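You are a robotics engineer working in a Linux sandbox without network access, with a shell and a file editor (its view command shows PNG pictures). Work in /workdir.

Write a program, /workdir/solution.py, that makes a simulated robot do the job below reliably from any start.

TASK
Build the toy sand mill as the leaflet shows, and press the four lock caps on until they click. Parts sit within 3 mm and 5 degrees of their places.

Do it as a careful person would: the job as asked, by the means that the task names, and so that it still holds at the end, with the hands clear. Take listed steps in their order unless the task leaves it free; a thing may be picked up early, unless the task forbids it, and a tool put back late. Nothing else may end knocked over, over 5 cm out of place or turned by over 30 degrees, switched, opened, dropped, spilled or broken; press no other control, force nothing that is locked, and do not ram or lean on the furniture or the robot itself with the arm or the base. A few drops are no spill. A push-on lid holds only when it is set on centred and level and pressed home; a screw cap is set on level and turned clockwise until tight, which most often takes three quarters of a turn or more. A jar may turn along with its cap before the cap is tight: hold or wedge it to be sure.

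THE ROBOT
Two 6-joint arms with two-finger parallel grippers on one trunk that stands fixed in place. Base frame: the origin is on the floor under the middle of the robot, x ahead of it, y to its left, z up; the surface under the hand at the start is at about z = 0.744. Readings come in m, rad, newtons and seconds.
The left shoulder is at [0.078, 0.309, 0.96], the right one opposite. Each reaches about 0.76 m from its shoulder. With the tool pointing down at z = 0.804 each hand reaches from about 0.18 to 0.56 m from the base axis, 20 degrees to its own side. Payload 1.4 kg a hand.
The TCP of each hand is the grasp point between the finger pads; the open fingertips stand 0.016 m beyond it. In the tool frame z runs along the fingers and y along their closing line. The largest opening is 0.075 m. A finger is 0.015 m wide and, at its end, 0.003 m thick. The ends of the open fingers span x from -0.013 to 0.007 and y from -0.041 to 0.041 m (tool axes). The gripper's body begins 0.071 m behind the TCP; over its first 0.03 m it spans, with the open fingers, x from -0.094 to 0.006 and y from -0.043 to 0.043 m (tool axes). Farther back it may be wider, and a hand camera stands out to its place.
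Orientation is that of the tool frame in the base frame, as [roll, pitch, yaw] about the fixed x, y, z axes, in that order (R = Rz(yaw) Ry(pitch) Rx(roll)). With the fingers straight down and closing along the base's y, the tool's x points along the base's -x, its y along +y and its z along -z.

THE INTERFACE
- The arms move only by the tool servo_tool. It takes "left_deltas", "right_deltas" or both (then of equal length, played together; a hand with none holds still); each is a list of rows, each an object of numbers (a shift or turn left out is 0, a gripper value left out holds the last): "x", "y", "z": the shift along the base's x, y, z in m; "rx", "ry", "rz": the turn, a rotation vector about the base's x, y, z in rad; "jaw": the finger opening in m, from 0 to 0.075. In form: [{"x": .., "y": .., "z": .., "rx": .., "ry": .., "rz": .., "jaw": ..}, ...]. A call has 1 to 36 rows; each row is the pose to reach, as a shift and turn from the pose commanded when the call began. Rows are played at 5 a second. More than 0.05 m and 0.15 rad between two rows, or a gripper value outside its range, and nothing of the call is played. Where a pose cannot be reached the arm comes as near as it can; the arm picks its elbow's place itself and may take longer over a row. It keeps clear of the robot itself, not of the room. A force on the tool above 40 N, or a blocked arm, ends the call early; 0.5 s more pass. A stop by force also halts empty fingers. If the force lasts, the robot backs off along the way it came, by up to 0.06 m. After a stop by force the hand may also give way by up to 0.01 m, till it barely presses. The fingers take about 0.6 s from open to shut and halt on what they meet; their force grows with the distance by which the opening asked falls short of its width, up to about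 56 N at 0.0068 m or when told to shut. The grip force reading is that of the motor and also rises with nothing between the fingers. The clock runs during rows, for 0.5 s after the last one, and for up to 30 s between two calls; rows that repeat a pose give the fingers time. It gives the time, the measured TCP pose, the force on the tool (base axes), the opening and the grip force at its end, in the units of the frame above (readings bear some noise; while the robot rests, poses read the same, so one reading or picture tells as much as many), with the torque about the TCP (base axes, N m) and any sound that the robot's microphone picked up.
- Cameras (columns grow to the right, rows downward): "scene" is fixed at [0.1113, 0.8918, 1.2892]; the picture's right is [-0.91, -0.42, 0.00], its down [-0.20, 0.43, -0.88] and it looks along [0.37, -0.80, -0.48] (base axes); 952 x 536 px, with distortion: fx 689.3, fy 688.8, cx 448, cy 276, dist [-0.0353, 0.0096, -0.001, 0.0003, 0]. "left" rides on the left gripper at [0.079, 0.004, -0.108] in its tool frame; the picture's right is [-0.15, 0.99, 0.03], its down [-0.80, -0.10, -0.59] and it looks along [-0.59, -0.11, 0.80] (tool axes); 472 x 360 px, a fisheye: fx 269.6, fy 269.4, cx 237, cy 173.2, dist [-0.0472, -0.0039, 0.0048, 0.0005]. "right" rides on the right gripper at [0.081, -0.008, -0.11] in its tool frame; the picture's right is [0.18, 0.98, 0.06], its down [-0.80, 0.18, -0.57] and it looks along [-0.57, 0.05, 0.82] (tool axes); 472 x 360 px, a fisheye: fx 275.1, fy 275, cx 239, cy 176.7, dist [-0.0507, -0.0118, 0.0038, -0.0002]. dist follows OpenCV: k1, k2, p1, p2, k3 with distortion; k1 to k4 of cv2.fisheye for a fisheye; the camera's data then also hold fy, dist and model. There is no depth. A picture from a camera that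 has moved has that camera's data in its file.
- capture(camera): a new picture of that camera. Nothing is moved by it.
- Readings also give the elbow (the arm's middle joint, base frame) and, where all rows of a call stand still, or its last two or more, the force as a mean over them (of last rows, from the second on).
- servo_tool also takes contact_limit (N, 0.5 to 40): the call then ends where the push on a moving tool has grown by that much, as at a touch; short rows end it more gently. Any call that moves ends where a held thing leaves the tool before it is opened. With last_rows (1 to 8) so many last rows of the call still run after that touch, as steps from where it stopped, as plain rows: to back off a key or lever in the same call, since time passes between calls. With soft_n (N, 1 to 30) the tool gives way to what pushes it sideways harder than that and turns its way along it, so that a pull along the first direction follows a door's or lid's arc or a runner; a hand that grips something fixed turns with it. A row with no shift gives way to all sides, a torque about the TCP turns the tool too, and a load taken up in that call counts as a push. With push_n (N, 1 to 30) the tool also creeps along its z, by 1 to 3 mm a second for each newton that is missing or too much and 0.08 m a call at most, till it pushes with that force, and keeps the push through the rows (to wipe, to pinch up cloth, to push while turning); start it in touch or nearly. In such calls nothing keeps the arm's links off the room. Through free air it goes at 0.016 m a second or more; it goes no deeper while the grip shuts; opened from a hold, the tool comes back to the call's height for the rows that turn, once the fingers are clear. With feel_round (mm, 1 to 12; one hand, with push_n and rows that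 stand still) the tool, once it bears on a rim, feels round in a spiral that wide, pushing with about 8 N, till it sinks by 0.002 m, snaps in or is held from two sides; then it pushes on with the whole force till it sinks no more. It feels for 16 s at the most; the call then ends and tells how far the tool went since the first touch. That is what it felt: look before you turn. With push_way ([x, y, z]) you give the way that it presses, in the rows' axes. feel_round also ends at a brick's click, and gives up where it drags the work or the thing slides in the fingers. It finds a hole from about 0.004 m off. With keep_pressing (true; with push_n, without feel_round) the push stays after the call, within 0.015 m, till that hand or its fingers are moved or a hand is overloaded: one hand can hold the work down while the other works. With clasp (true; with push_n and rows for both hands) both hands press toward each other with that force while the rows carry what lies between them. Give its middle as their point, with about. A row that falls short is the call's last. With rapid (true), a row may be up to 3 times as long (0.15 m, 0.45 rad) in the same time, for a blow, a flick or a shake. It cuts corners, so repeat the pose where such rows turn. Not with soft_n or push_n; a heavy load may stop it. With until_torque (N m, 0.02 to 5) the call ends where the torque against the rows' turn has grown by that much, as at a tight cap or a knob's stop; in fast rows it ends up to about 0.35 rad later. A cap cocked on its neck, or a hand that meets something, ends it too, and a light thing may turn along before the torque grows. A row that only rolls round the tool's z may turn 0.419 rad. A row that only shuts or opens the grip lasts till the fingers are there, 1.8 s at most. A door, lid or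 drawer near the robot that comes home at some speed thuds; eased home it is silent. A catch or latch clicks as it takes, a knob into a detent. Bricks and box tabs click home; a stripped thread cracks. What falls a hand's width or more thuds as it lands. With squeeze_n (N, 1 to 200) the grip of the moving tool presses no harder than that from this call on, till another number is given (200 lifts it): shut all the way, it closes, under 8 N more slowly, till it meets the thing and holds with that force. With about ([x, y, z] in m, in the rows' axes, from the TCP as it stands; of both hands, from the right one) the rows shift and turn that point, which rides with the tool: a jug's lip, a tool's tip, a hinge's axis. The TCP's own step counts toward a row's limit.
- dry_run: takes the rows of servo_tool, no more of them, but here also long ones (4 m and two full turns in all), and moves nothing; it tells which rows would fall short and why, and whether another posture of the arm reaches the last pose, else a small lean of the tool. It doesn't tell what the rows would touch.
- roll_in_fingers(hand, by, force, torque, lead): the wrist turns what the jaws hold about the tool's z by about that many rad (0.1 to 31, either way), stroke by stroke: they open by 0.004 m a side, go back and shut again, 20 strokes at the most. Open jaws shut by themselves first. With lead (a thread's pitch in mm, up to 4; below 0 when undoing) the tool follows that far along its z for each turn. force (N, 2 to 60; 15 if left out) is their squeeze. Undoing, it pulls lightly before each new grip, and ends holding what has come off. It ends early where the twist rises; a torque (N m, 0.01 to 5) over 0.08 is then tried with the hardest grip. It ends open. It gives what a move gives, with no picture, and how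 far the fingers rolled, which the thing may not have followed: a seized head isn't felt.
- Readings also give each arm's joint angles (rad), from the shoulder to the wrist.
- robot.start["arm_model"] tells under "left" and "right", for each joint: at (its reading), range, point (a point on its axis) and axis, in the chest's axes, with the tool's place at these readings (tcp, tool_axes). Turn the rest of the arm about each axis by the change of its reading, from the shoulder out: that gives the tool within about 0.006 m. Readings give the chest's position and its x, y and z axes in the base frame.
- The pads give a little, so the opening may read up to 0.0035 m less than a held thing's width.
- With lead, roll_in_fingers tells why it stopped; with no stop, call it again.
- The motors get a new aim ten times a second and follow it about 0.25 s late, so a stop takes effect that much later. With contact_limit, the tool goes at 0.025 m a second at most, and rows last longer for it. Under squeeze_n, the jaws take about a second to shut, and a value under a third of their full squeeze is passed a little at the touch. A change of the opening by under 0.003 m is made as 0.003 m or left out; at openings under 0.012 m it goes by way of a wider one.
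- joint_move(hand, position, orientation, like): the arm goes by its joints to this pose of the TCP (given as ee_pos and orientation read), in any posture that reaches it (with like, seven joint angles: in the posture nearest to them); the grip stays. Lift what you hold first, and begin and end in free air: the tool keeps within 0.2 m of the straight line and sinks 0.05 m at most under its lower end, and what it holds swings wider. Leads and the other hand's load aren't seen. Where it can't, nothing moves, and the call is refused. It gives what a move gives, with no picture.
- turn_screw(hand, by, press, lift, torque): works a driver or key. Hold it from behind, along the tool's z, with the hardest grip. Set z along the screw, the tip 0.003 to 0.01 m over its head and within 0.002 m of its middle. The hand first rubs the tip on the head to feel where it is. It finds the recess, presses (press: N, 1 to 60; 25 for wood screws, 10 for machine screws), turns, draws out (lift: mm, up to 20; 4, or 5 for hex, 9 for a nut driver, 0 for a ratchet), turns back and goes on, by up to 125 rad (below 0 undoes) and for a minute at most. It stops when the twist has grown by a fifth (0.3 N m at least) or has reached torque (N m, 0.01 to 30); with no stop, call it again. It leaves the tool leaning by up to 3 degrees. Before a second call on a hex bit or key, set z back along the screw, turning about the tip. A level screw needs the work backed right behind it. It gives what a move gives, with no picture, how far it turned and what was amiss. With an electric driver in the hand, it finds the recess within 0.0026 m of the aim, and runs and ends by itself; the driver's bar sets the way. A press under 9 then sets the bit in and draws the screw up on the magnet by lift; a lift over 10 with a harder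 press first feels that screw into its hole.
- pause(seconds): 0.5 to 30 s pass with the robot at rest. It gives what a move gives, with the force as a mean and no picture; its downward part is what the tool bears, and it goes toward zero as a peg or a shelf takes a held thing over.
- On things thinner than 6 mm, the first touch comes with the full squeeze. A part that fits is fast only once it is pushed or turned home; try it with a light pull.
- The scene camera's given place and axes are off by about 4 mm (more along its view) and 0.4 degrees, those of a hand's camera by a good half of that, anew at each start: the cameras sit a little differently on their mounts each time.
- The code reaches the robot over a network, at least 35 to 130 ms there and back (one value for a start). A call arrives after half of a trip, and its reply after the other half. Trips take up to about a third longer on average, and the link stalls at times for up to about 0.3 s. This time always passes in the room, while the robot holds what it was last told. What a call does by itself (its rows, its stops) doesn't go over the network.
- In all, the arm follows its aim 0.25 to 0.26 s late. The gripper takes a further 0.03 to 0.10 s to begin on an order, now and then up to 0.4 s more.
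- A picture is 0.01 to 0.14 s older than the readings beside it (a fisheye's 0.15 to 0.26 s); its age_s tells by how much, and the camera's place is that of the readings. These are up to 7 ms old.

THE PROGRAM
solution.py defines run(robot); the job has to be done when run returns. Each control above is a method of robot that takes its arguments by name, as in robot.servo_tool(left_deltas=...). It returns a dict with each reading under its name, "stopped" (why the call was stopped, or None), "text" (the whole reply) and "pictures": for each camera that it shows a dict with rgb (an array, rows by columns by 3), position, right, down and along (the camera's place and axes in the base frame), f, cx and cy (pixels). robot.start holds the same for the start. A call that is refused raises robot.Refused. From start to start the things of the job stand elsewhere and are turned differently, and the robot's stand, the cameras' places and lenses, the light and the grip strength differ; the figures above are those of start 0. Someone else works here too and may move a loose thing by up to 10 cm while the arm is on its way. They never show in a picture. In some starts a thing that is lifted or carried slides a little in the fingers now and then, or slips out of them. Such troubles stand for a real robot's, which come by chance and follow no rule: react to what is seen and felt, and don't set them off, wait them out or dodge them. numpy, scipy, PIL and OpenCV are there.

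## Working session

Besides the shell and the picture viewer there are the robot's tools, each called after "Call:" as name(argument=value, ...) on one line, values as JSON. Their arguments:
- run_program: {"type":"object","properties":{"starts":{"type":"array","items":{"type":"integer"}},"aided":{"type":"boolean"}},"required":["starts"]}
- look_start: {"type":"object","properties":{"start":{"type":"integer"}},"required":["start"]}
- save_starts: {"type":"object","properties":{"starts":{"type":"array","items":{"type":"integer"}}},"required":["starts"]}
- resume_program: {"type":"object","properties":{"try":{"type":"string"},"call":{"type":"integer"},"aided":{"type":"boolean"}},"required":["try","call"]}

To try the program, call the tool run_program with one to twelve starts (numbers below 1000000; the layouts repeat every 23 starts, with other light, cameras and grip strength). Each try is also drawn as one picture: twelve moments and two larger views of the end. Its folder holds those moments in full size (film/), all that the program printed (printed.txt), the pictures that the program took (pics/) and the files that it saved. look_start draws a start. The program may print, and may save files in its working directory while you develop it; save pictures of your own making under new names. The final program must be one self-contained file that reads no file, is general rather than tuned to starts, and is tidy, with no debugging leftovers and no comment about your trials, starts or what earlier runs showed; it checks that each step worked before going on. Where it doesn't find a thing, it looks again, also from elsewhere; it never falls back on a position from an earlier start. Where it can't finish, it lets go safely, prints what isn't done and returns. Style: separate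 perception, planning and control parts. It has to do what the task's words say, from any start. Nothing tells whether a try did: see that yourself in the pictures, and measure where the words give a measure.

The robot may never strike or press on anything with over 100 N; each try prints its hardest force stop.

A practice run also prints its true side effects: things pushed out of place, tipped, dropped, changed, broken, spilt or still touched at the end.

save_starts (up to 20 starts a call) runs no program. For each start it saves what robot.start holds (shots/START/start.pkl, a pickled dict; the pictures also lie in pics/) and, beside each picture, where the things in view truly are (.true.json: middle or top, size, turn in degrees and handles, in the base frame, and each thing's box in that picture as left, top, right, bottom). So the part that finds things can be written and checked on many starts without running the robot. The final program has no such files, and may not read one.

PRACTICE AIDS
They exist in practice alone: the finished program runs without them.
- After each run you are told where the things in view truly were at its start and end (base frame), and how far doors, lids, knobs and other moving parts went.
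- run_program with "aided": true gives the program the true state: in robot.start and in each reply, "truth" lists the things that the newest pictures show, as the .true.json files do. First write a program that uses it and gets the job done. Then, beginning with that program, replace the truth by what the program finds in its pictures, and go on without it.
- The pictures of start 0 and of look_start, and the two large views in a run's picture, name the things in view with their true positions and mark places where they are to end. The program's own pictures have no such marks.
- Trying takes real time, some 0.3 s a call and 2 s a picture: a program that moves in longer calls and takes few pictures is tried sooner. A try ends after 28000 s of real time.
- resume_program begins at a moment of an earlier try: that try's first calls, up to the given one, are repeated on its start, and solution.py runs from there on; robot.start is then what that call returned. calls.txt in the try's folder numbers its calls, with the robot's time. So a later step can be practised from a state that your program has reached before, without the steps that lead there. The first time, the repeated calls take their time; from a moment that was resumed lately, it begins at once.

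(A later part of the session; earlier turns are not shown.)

View /workdir/v/a.jpg

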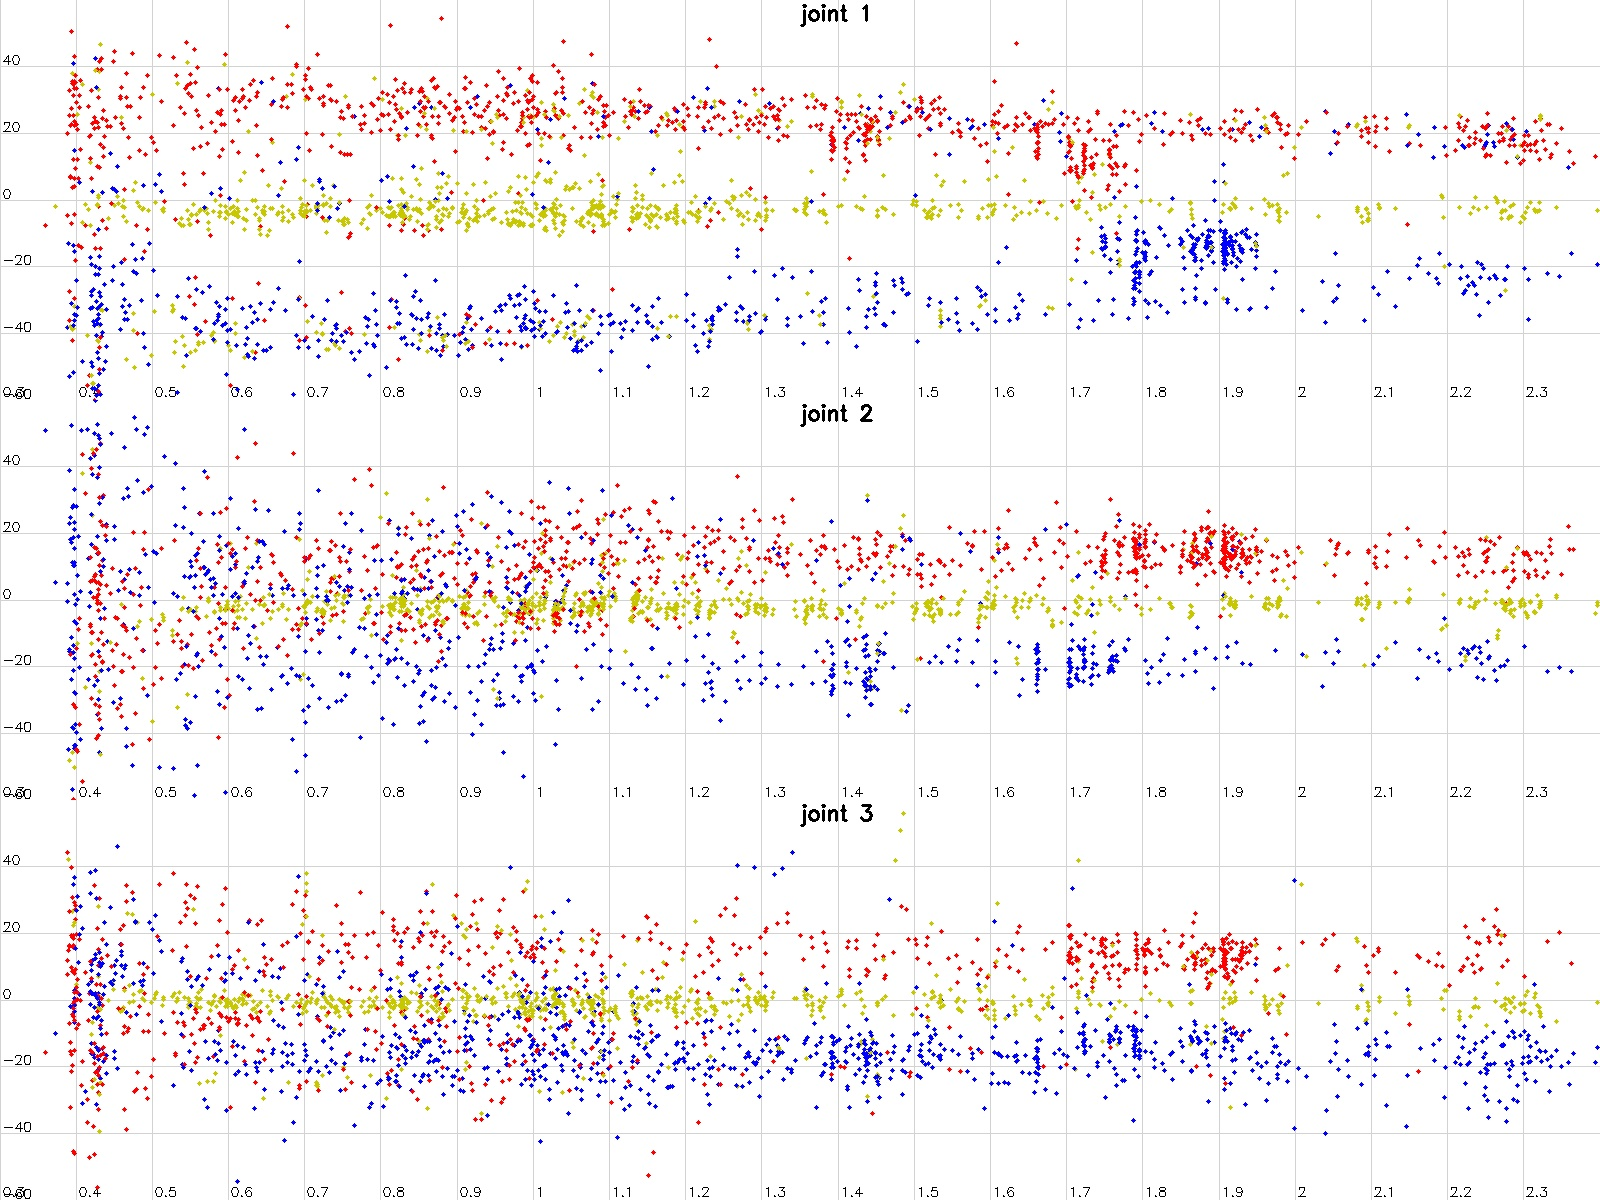

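```bash
cd /workdir && wc -l src/*.py && cat src/a_head.py src/b_shapes.py
```

```text
   174 src/a_head.py
   186 src/b_shapes.py
    97 src/b_shapes_dev.py
   211 src/c_vis_dev.py
   295 src/c_vision.py
   653 src/d_world.py
    19 src/e0.py
    39 src/e1.py
    27 src/e2.py
    51 src/e3.py
   519 src/e_plan.py
   160 src/f_control.py
   442 src/g_task.py
     6 src/h_run.py
    36 src/x_dbg.py
    26 src/x_log.py
    14 src/x_run.py
  2955 total
import os; os.environ["OPENBLAS_NUM_THREADS"] = "1"  # dev
import collections
import functools
import itertools
import math

import cv2
import numpy as np
from scipy import ndimage
from scipy.spatial import ConvexHull, cKDTree
from scipy.spatial.transform import Rotation

# ======================================================================================
# Geometry and arm kinematics
# ======================================================================================

EX, EY, EZ = np.eye(3)
HANDS = ("left", "right")


def unit(v):
    v = np.asarray(v, float)
    return v / np.maximum(np.linalg.norm(v, axis=-1, keepdims=True), 1e-12)


def rot(vector):
    return cv2.Rodrigues(np.asarray(vector, float))[0]


def rotvec(matrix):
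    return Rotation.from_matrix(matrix).as_rotvec()


def pose(position=(0, 0, 0), turn=None):
    T = np.eye(4)
    T[:3, 3] = position
    if turn is not None:
        T[:3, :3] = turn
    return T


def inverse(T):
    return pose(-T[:3, :3].T @ T[:3, 3], T[:3, :3].T)


def apply(T, points):
    return np.asarray(points, float) @ T[:3, :3].T + T[:3, 3]


def shifted(T, shift):
    return pose(T[:3, 3] + shift, T[:3, :3])


def difference(A, B):
    """Shift and turn, in the outer frame's axes, that take pose B to pose A."""
    return np.r_[A[:3, 3] - B[:3, 3], rotvec(A[:3, :3] @ B[:3, :3].T)]


def apart(A, B):
    """The distance between two poses; a turn counts as the way it takes at a part's size."""
    return np.linalg.norm(difference(A, B) * [1, 1, 1, 0.05, 0.05, 0.05])


def moved(T, step):
    return pose(T[:3, 3] + step[:3], rot(step[3:6]) @ T[:3, :3])


def skew(v):
    return np.array([[0, -v[2], v[1]], [v[2], 0, -v[0]], [-v[1], v[0], 0]])


def adjoint(T):
    """Takes a twist (velocity at the origin, turn) from the pose's frame to the outer frame."""
    A = np.zeros((6, 6))
    A[:3, :3] = A[3:, 3:] = T[:3, :3]
    A[:3, 3:] = skew(T[:3, 3]) @ T[:3, :3]
    return A


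def turning(a, b):
    """The shortest turn that takes direction a to direction b."""
    axis = np.cross(a, b)
    return rot(unit(axis) * math.atan2(np.linalg.norm(axis), np.dot(a, b)))


def read_pose(reply, hand):
    return pose(reply[hand + "_ee_pos"], Rotation.from_euler("xyz", reply[hand + "_orientation"]).as_matrix())


def heading(T):
    return math.atan2(T[1, 0], T[0, 0])


def wrap(angle, period=2 * math.pi):
    return (angle + period / 2) % period - period / 2


class Kinematics:
    """Closed-form model of one arm. Joints: yaw, shoulder, elbow, wrist pitch, wrist swing, roll."""

    OFFSET, UPPER, FORE, FORE_BEND, WRIST = 0.02, 0.264, 0.2523, -0.24, 0.0743
    TCP = np.array([0.044, 0.0, 0.166])
    LOW = np.array([-1.9, -1.0, 0.36, -1.535, -1.535, -2.059])
    HIGH = np.array([1.9, 2.059, 2.9, 1.535, 1.535, 2.059])

    def __init__(self, hand, start):
        self.hand = hand
        axis_point = start["arm_model"][hand]["point"][0]
        self.origin = np.array([axis_point[0], axis_point[1], round(start["chest position"][2], 3)])

    def joints(self, reply):
        """The joint angles that fit both the joint readings and the finer reading of the tool's pose."""
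        q, s = reply[self.hand + "_joint angles"], -1 if self.hand == "left" else 1
        q = np.array([s * q[0], q[1], q[3], q[4], s * (q[5] - math.pi / 2), s * q[6]])
        weights = np.array([12, 12, 12, 2, 2, 2])
        J, error = self.jacobian(q) * weights[:, None], difference(read_pose(reply, self.hand), self.forward(q))
        return q + np.linalg.solve(J.T @ J + np.eye(6), J.T @ (error * weights))

    def chain(self, q):
        """Tool pose, and a point on and the direction of each joint's axis."""
        yaw = rot(EZ * q[0])
        out, side = yaw[:, 0], yaw[:, 1]
        along = lambda angle: out * math.sin(angle) + EZ * math.cos(angle)
        shoulder = self.origin + self.OFFSET * out
        elbow = shoulder + self.UPPER * along(q[1])
        wrist = elbow + self.FORE * along(q[1] + q[2] + self.FORE_BEND)
        pitch = q[1] + q[2] + q[3]
        centre = wrist + self.WRIST * along(pitch)
        pitched = yaw @ rot(EY * pitch)
        tool = pitched @ rot(EX * q[4]) @ rot(EZ * q[5])
        points = np.array([self.origin, shoulder, elbow, wrist, centre, centre])
        axes = np.array([EZ, side, side, side, pitched[:, 0], tool[:, 2]])
        return pose(centre + tool @ self.TCP, tool), points, axes

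    def forward(self, q):
        return self.chain(q)[0]

    def jacobian(self, q, point=(0, 0, 0)):
        """Slopes of the shift of a point on the tool, and of the tool's turn."""
        T, points, axes = self.chain(q)
        return np.vstack([np.cross(axes, apply(T, point) - points).T, axes.T])

    def inverse(self, T):
        """Joint angles for one tool pose or a stack of them. Beyond reach the elbow is at its limit."""
        R = T[..., :3, :3]
        x, y, z = np.moveaxis(T[..., :3, 3] - R @ self.TCP - self.origin, -1, 0)
        yaw = np.arctan2(y, x)
        cos, sin = np.cos(yaw)[..., None], np.sin(yaw)[..., None]
        out, side = cos * R[..., 0, :] + sin * R[..., 1, :], cos * R[..., 1, :] - sin * R[..., 0, :]
        swing, roll = -np.arcsin(np.clip(side[..., 2], -1, 1)), np.arctan2(side[..., 0], side[..., 1])
        pitch = np.arctan2(out[..., 2], R[..., 2, 2]) % (2 * math.pi)
        r, h = np.hypot(x, y) - self.OFFSET - self.WRIST * np.sin(pitch), z - self.WRIST * np.cos(pitch)
        cos_bend = (r * r + h * h - self.UPPER ** 2 - self.FORE ** 2) / (2 * self.UPPER * self.FORE)
        bend = np.arccos(np.clip(cos_bend, -1, math.cos(self.LOW[2] + self.FORE_BEND)))
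        shoulder = np.arctan2(r, h) - np.arctan2(self.FORE * np.sin(bend), self.UPPER + self.FORE * np.cos(bend))
        elbow = bend - self.FORE_BEND
        return np.stack([yaw, shoulder, elbow, pitch - shoulder - elbow, swing, roll], -1)

    def slack(self, q):
        """Distance in rad to the nearest joint limit."""
        return np.minimum(q - self.LOW, self.HIGH - q).min(-1)

    def nearest(self, T, margin=0.05):
        """Joint angles that put the tool at this pose, leaning it as little as the joints' limits ask for."""
        side = unit(np.cross(EZ, T[:3, 3] - self.origin))
        q, lean = self.inverse(T), 0.0
        for step in (0.03, 0.001) if self.slack(q) < margin else ():
            leans = np.array(sorted(lean + step * np.arange(-30, 31), key=abs))
            poses = np.tile(T, (len(leans), 1, 1))
            poses[:, :3, :3] = Rotation.from_rotvec(np.outer(leans, side)).as_matrix() @ T[:3, :3]
            options = self.inverse(poses)
            best = np.minimum(self.slack(options), margin).argmax()
            q, lean = options[best], leans[best]
        return np.clip(q, self.LOW, self.HIGH)


# ======================================================================================
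# Shapes of the parts and of the robot (mm; the kit's true scale is measured at run time)
# ======================================================================================

PIN_X, PIN_Y, PIN_RADIUS, PIN_HEIGHT = 38.27, 34.45, 4.88, 13.5
PLATE_HEIGHT, POST_RADIUS = 11.3, 9.27
POST_HEIGHT = {"short": 55.6, "tall": 83.7}
BAR_TOP = {"short": 37.0, "tall": 47.5}
PADDLE_RADIUS, DRUM_RADIUS = {"big": 36.1, "small": 26.6}, {"big": 29.55, "small": 20.5}
DRUM_HALF, AXLE_RADIUS = 16.15, 3.9
DECK_THICKNESS, COLLAR_RADIUS, COLLAR_TOP = 5.0, 23.6, 21.0
HOPPER_RADIUS, HOPPER_WALL, HOPPER_HEIGHT, LEDGE_HEIGHT = 35.8, 2.0, 52.6, 46.2
SPOUT_RADIUS, SPOUT_HEIGHT = 18.5, 10.2
SIEVE_RADIUS, KNOB_RADIUS, KNOB_TOP, CAP_RADIUS, CAP_HEIGHT = 32.67, 7.8, 22.4, 9.08, 15.2
TIP_LENGTH, TIP_HALF = 16.5, 6.5
KIT = {"base": 1, "tall": 2, "short": 2, "hopper": 1, "sieve": 1, "big": 1, "small": 1, "deck": 1, "cap": 4}
NAMES = {"base": "mill base", "short": "short side frame", "tall": "tall side frame", "big": "big paddle wheel",
         "small": "small paddle wheel", "deck": "top deck", "cap": "lock cap", "hopper": "sand hopper",
         "sieve": "hopper sieve"}
FRAMES, WHEELS, ROUND = ("short", "tall"), ("big", "small"), ("cap", "hopper", "sieve")
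LEANS = {kind: np.radians(angles) for kind, angles in {
    "base": [0], "short": [0, 90], "tall": [0, 90], "big": [0, 44], "small": [0, 35], "deck": [0], "cap": [0, 90],
    "hopper": [0, 68, 180], "sieve": [0, 142]}.items()}
CORNERS = [(1, 1), (1, -1), (-1, -1), (-1, 1)]
MM = 0.001


def lean_of(kind, T):
    """How far a part at this pose leans from the way it stands in the mill."""
    return math.asin(min(abs(T[2, 1]), 1)) if kind in WHEELS else math.acos(np.clip(T[2, 2], -1, 1))


def symmetries(kind):
    count = 24 if kind in ROUND else 2
    return np.array([pose(turn=rot(EZ * 2 * math.pi * k / count)) for k in range(count)])


class Piece:
    """A convex solid, given by its corners."""

    def __init__(self, corners, edged):
        self.corners = np.asarray(corners, float) * MM
        self.centre = (self.corners.min(0) + self.corners.max(0)) / 2
        self.radius = np.linalg.norm(self.corners - self.centre, axis=1).max()
        self.planes = np.unique(ConvexHull(self.corners).equations.round(7), axis=0)
        self.edged = edged

    def distance(self, points):
        return (points @ self.planes[:, :3].T + self.planes[:, 3]).max(1)


class Shape:
    """A union of convex pieces. Pictures are searched for the outlines of the edged pieces and for the marks:
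    level loops, each with the depth of the wall below it."""

    def __init__(self, edged=(), plain=(), marks=()):
        self.pieces = [Piece(p, True) for p in edged] + [Piece(p, False) for p in plain]
        self.marks = [(loop * MM, wall * MM) for loop, wall in marks]
        self.corners = np.vstack([p.corners for p in self.pieces])
        self.low, self.high = self.corners.min(0), self.corners.max(0)
        self.centre = (self.low + self.high) / 2
        self.radius = np.linalg.norm(self.corners - self.centre, axis=1).max()

    def distance(self, points):
        return np.min([piece.distance(points) for piece in self.pieces], axis=0)

    @functools.lru_cache(maxsize=None)
    def spread(self, count, depth):
        """Well spread points that lie at least that deep inside."""
        points = np.random.default_rng(0).uniform(self.low, self.high, (12000, 3))
        points = np.vstack([points, self.corners])
        distance = self.distance(points)
        points = points[distance <= max(-depth, 0.6 * distance.min()) + 1e-6]
        gaps, chosen = np.linalg.norm(points - self.centre, axis=1) + 0.01, []
        for _ in range(count):
            chosen.append(points[gaps.argmax()])
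            gaps = np.minimum(gaps, np.linalg.norm(points - chosen[-1], axis=1))
        return np.array(chosen)

    def skin(self):
        """Points on the surface, about 4 mm apart."""
        points = [self.corners]
        for piece in self.pieces:
            for triangle in piece.corners[ConvexHull(piece.corners).simplices]:
                n = int(np.linalg.norm(triangle - triangle[[1, 2, 0]], axis=1).max() / 0.004) + 1
                points.append(np.array([(i, j, n - i - j) for i in range(n + 1) for j in range(n + 1 - i)]) @ triangle / n)
        points = np.vstack(points)
        points = points[self.distance(points) > -0.0003]
        return points[np.unique((points / 0.004).round(), axis=0, return_index=True)[1]]


def circle(radius, count, x=0.0, y=0.0):
    angle = np.arange(count) * 2 * math.pi / count
    radius = radius * (1 + (math.pi / count) ** 2 / 3)
    return np.c_[x + radius * np.cos(angle), y + radius * np.sin(angle)]


def level(outline, z):
    return np.c_[outline, np.full(len(outline), float(z))]


def lathe(profile, count, x=0.0, y=0.0):
    return np.vstack([level(circle(r, count, x, y), z) for r, z in profile])


def domed(radius, foot, top, fillet):
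    return [(radius, foot)] + [(radius - fillet * (1 - math.cos(a)), top - fillet * (1 - math.sin(a)))
                               for a in np.radians([0, 30, 60, 90])]


def box(x, y, z):
    return np.array(list(itertools.product(x, y, z)), float)


def pin(x, y, foot):
    return lathe(domed(PIN_RADIUS, foot, foot + PIN_HEIGHT, 3.25), 12, x, y)


def base_shape():
    def rim(inset, z):
        angle = np.radians(np.arange(0, 91, 11.25))
        corner = np.c_[61.6 + (29 - inset) * np.cos(angle), 33.9 + (29 - inset) * np.sin(angle)]
        return level(np.vstack([corner * signs for signs in CORNERS]), z)
    plate = np.vstack([rim(1.35, 0), rim(0, 1.2), rim(0, PLATE_HEIGHT - 1.75), rim(1.75, PLATE_HEIGHT)])
    return Shape([plate] + [pin(i * PIN_X, j * PIN_Y, PLATE_HEIGHT) for i, j in CORNERS])


def frame_shape(kind):
    top, bar = POST_HEIGHT[kind], BAR_TOP[kind]
    horn = [(4.65, 0), (4.65, 7.2), (7.2, 11.8), (12.6, 11.8), (18.9, 0)]
    pieces = [box((-31, 31), (-4.75, 4.75), (bar - 14.9, bar))]
    for side in (1, -1):
        pieces += [lathe([(POST_RADIUS, 0), (POST_RADIUS, top - 1.6), (POST_RADIUS - 1.6, top)], 20, side * PIN_X),
                   pin(side * PIN_X, 0, top),
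                   np.array([(side * x, y, bar + z) for y in (-4.75, 4.75) for x, z in horn])]
    return Shape(pieces)


def wheel_shape(kind):
    rollers = [(DRUM_RADIUS[kind], DRUM_HALF, 28), (6.55, 28.25, 14), (AXLE_RADIUS, 44.75, 12)]
    paddle = box((-PADDLE_RADIUS[kind], PADDLE_RADIUS[kind]), (-DRUM_HALF, DRUM_HALF), (-1.4, 1.4))
    return Shape([lathe([(r, -half), (r, half)], count)[:, [0, 2, 1]] for r, half, count in rollers]
                 + [paddle @ rot(EY * math.radians(22.5 + 45 * k)).T for k in range(4)])


def deck_shape():
    holes = [(level(circle(4.53, 14, i * PIN_X, j * PIN_Y), DECK_THICKNESS), 0) for i, j in CORNERS]
    edge = level(np.array(CORNERS) * [52.2, 48.14], DECK_THICKNESS)
    return Shape(plain=[np.vstack([edge, edge * [1, 1, 0]]),
                        lathe([(COLLAR_RADIUS, DECK_THICKNESS), (COLLAR_RADIUS, COLLAR_TOP)], 28)],
                 marks=holes + [(edge, DECK_THICKNESS)])


def hopper_shape():
    outer, inner = circle(HOPPER_RADIUS, 24), circle(HOPPER_RADIUS - HOPPER_WALL, 24)
    sectors = [np.vstack([outer[[k - 1, k]], inner[[k - 1, k]]]) for k in range(24)]
    rim = [np.vstack([level(sector, 43.5), level(sector, HOPPER_HEIGHT)]) for sector in sectors]
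    funnel = lathe([(20.5, SPOUT_HEIGHT), (HOPPER_RADIUS - 0.2, 43.5), (HOPPER_RADIUS - 0.2, LEDGE_HEIGHT)], 24)
    return Shape(rim + [lathe([(SPOUT_RADIUS, 0), (SPOUT_RADIUS, SPOUT_HEIGHT)], 24)], [funnel])


def finger_shape(side):
    """In tool axes, with the pad's face at y = 0."""
    tip = [(5.9, -0.1, 16.5), (5.9, 2.8, 16.5), (-7.2, -0.1, 16.5), (-7.2, 2.8, 16.5), (5.55, 8.1, -12),
           (5.55, 1.4, -55), (5.55, 15, -55), (-50, 1.4, -35), (-50, 12, -35), (-50, 1.4, -55), (-50, 15, -55)]
    root = [(5.5, 8, -12), (-20, 8, -12), (5.5, 27, -50), (5.5, 27, -58), (5.5, 1, -58), (-50, 1, -35),
            (-95, 1, -52), (-95, 1, -58), (-95, 25, -58), (-95, 25, -52)]
    return Shape([np.array(tip) * [1, side, 1]], [np.array(root) * [1, side, 1]])


SHAPES = {
    "base": base_shape(), "deck": deck_shape(), "hopper": hopper_shape(),
    "short": frame_shape("short"), "tall": frame_shape("tall"),
    "big": wheel_shape("big"), "small": wheel_shape("small"),
    "sieve": Shape([lathe([(SIEVE_RADIUS, 0), (SIEVE_RADIUS, 2.3)], 32),
                    lathe([(KNOB_RADIUS, 2.3), (KNOB_RADIUS, KNOB_TOP - 1.5), (KNOB_RADIUS - 1.5, KNOB_TOP)], 16)]),
    "cap": Shape([lathe(domed(CAP_RADIUS, 0, CAP_HEIGHT, 4.0), 20)]),
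    "finger+": finger_shape(1), "finger-": finger_shape(-1),
    "palm": Shape(plain=[box((-94, 7), (-46, 46), (-86, -55)), lathe([(32, -86), (32, -200)], 10, -44)]),
    "bracket": Shape(plain=[box((-15, 75), (-12, 12), (-128, -114)), box((70, 100), (-22, 22), (-136, -105))]),
    "link": Shape(plain=[lathe([(45, -30), (45, 290)], 8)]),
    "wrist": Shape(plain=[lathe([(48, -40), (48, 105)], 8)]),
}
```

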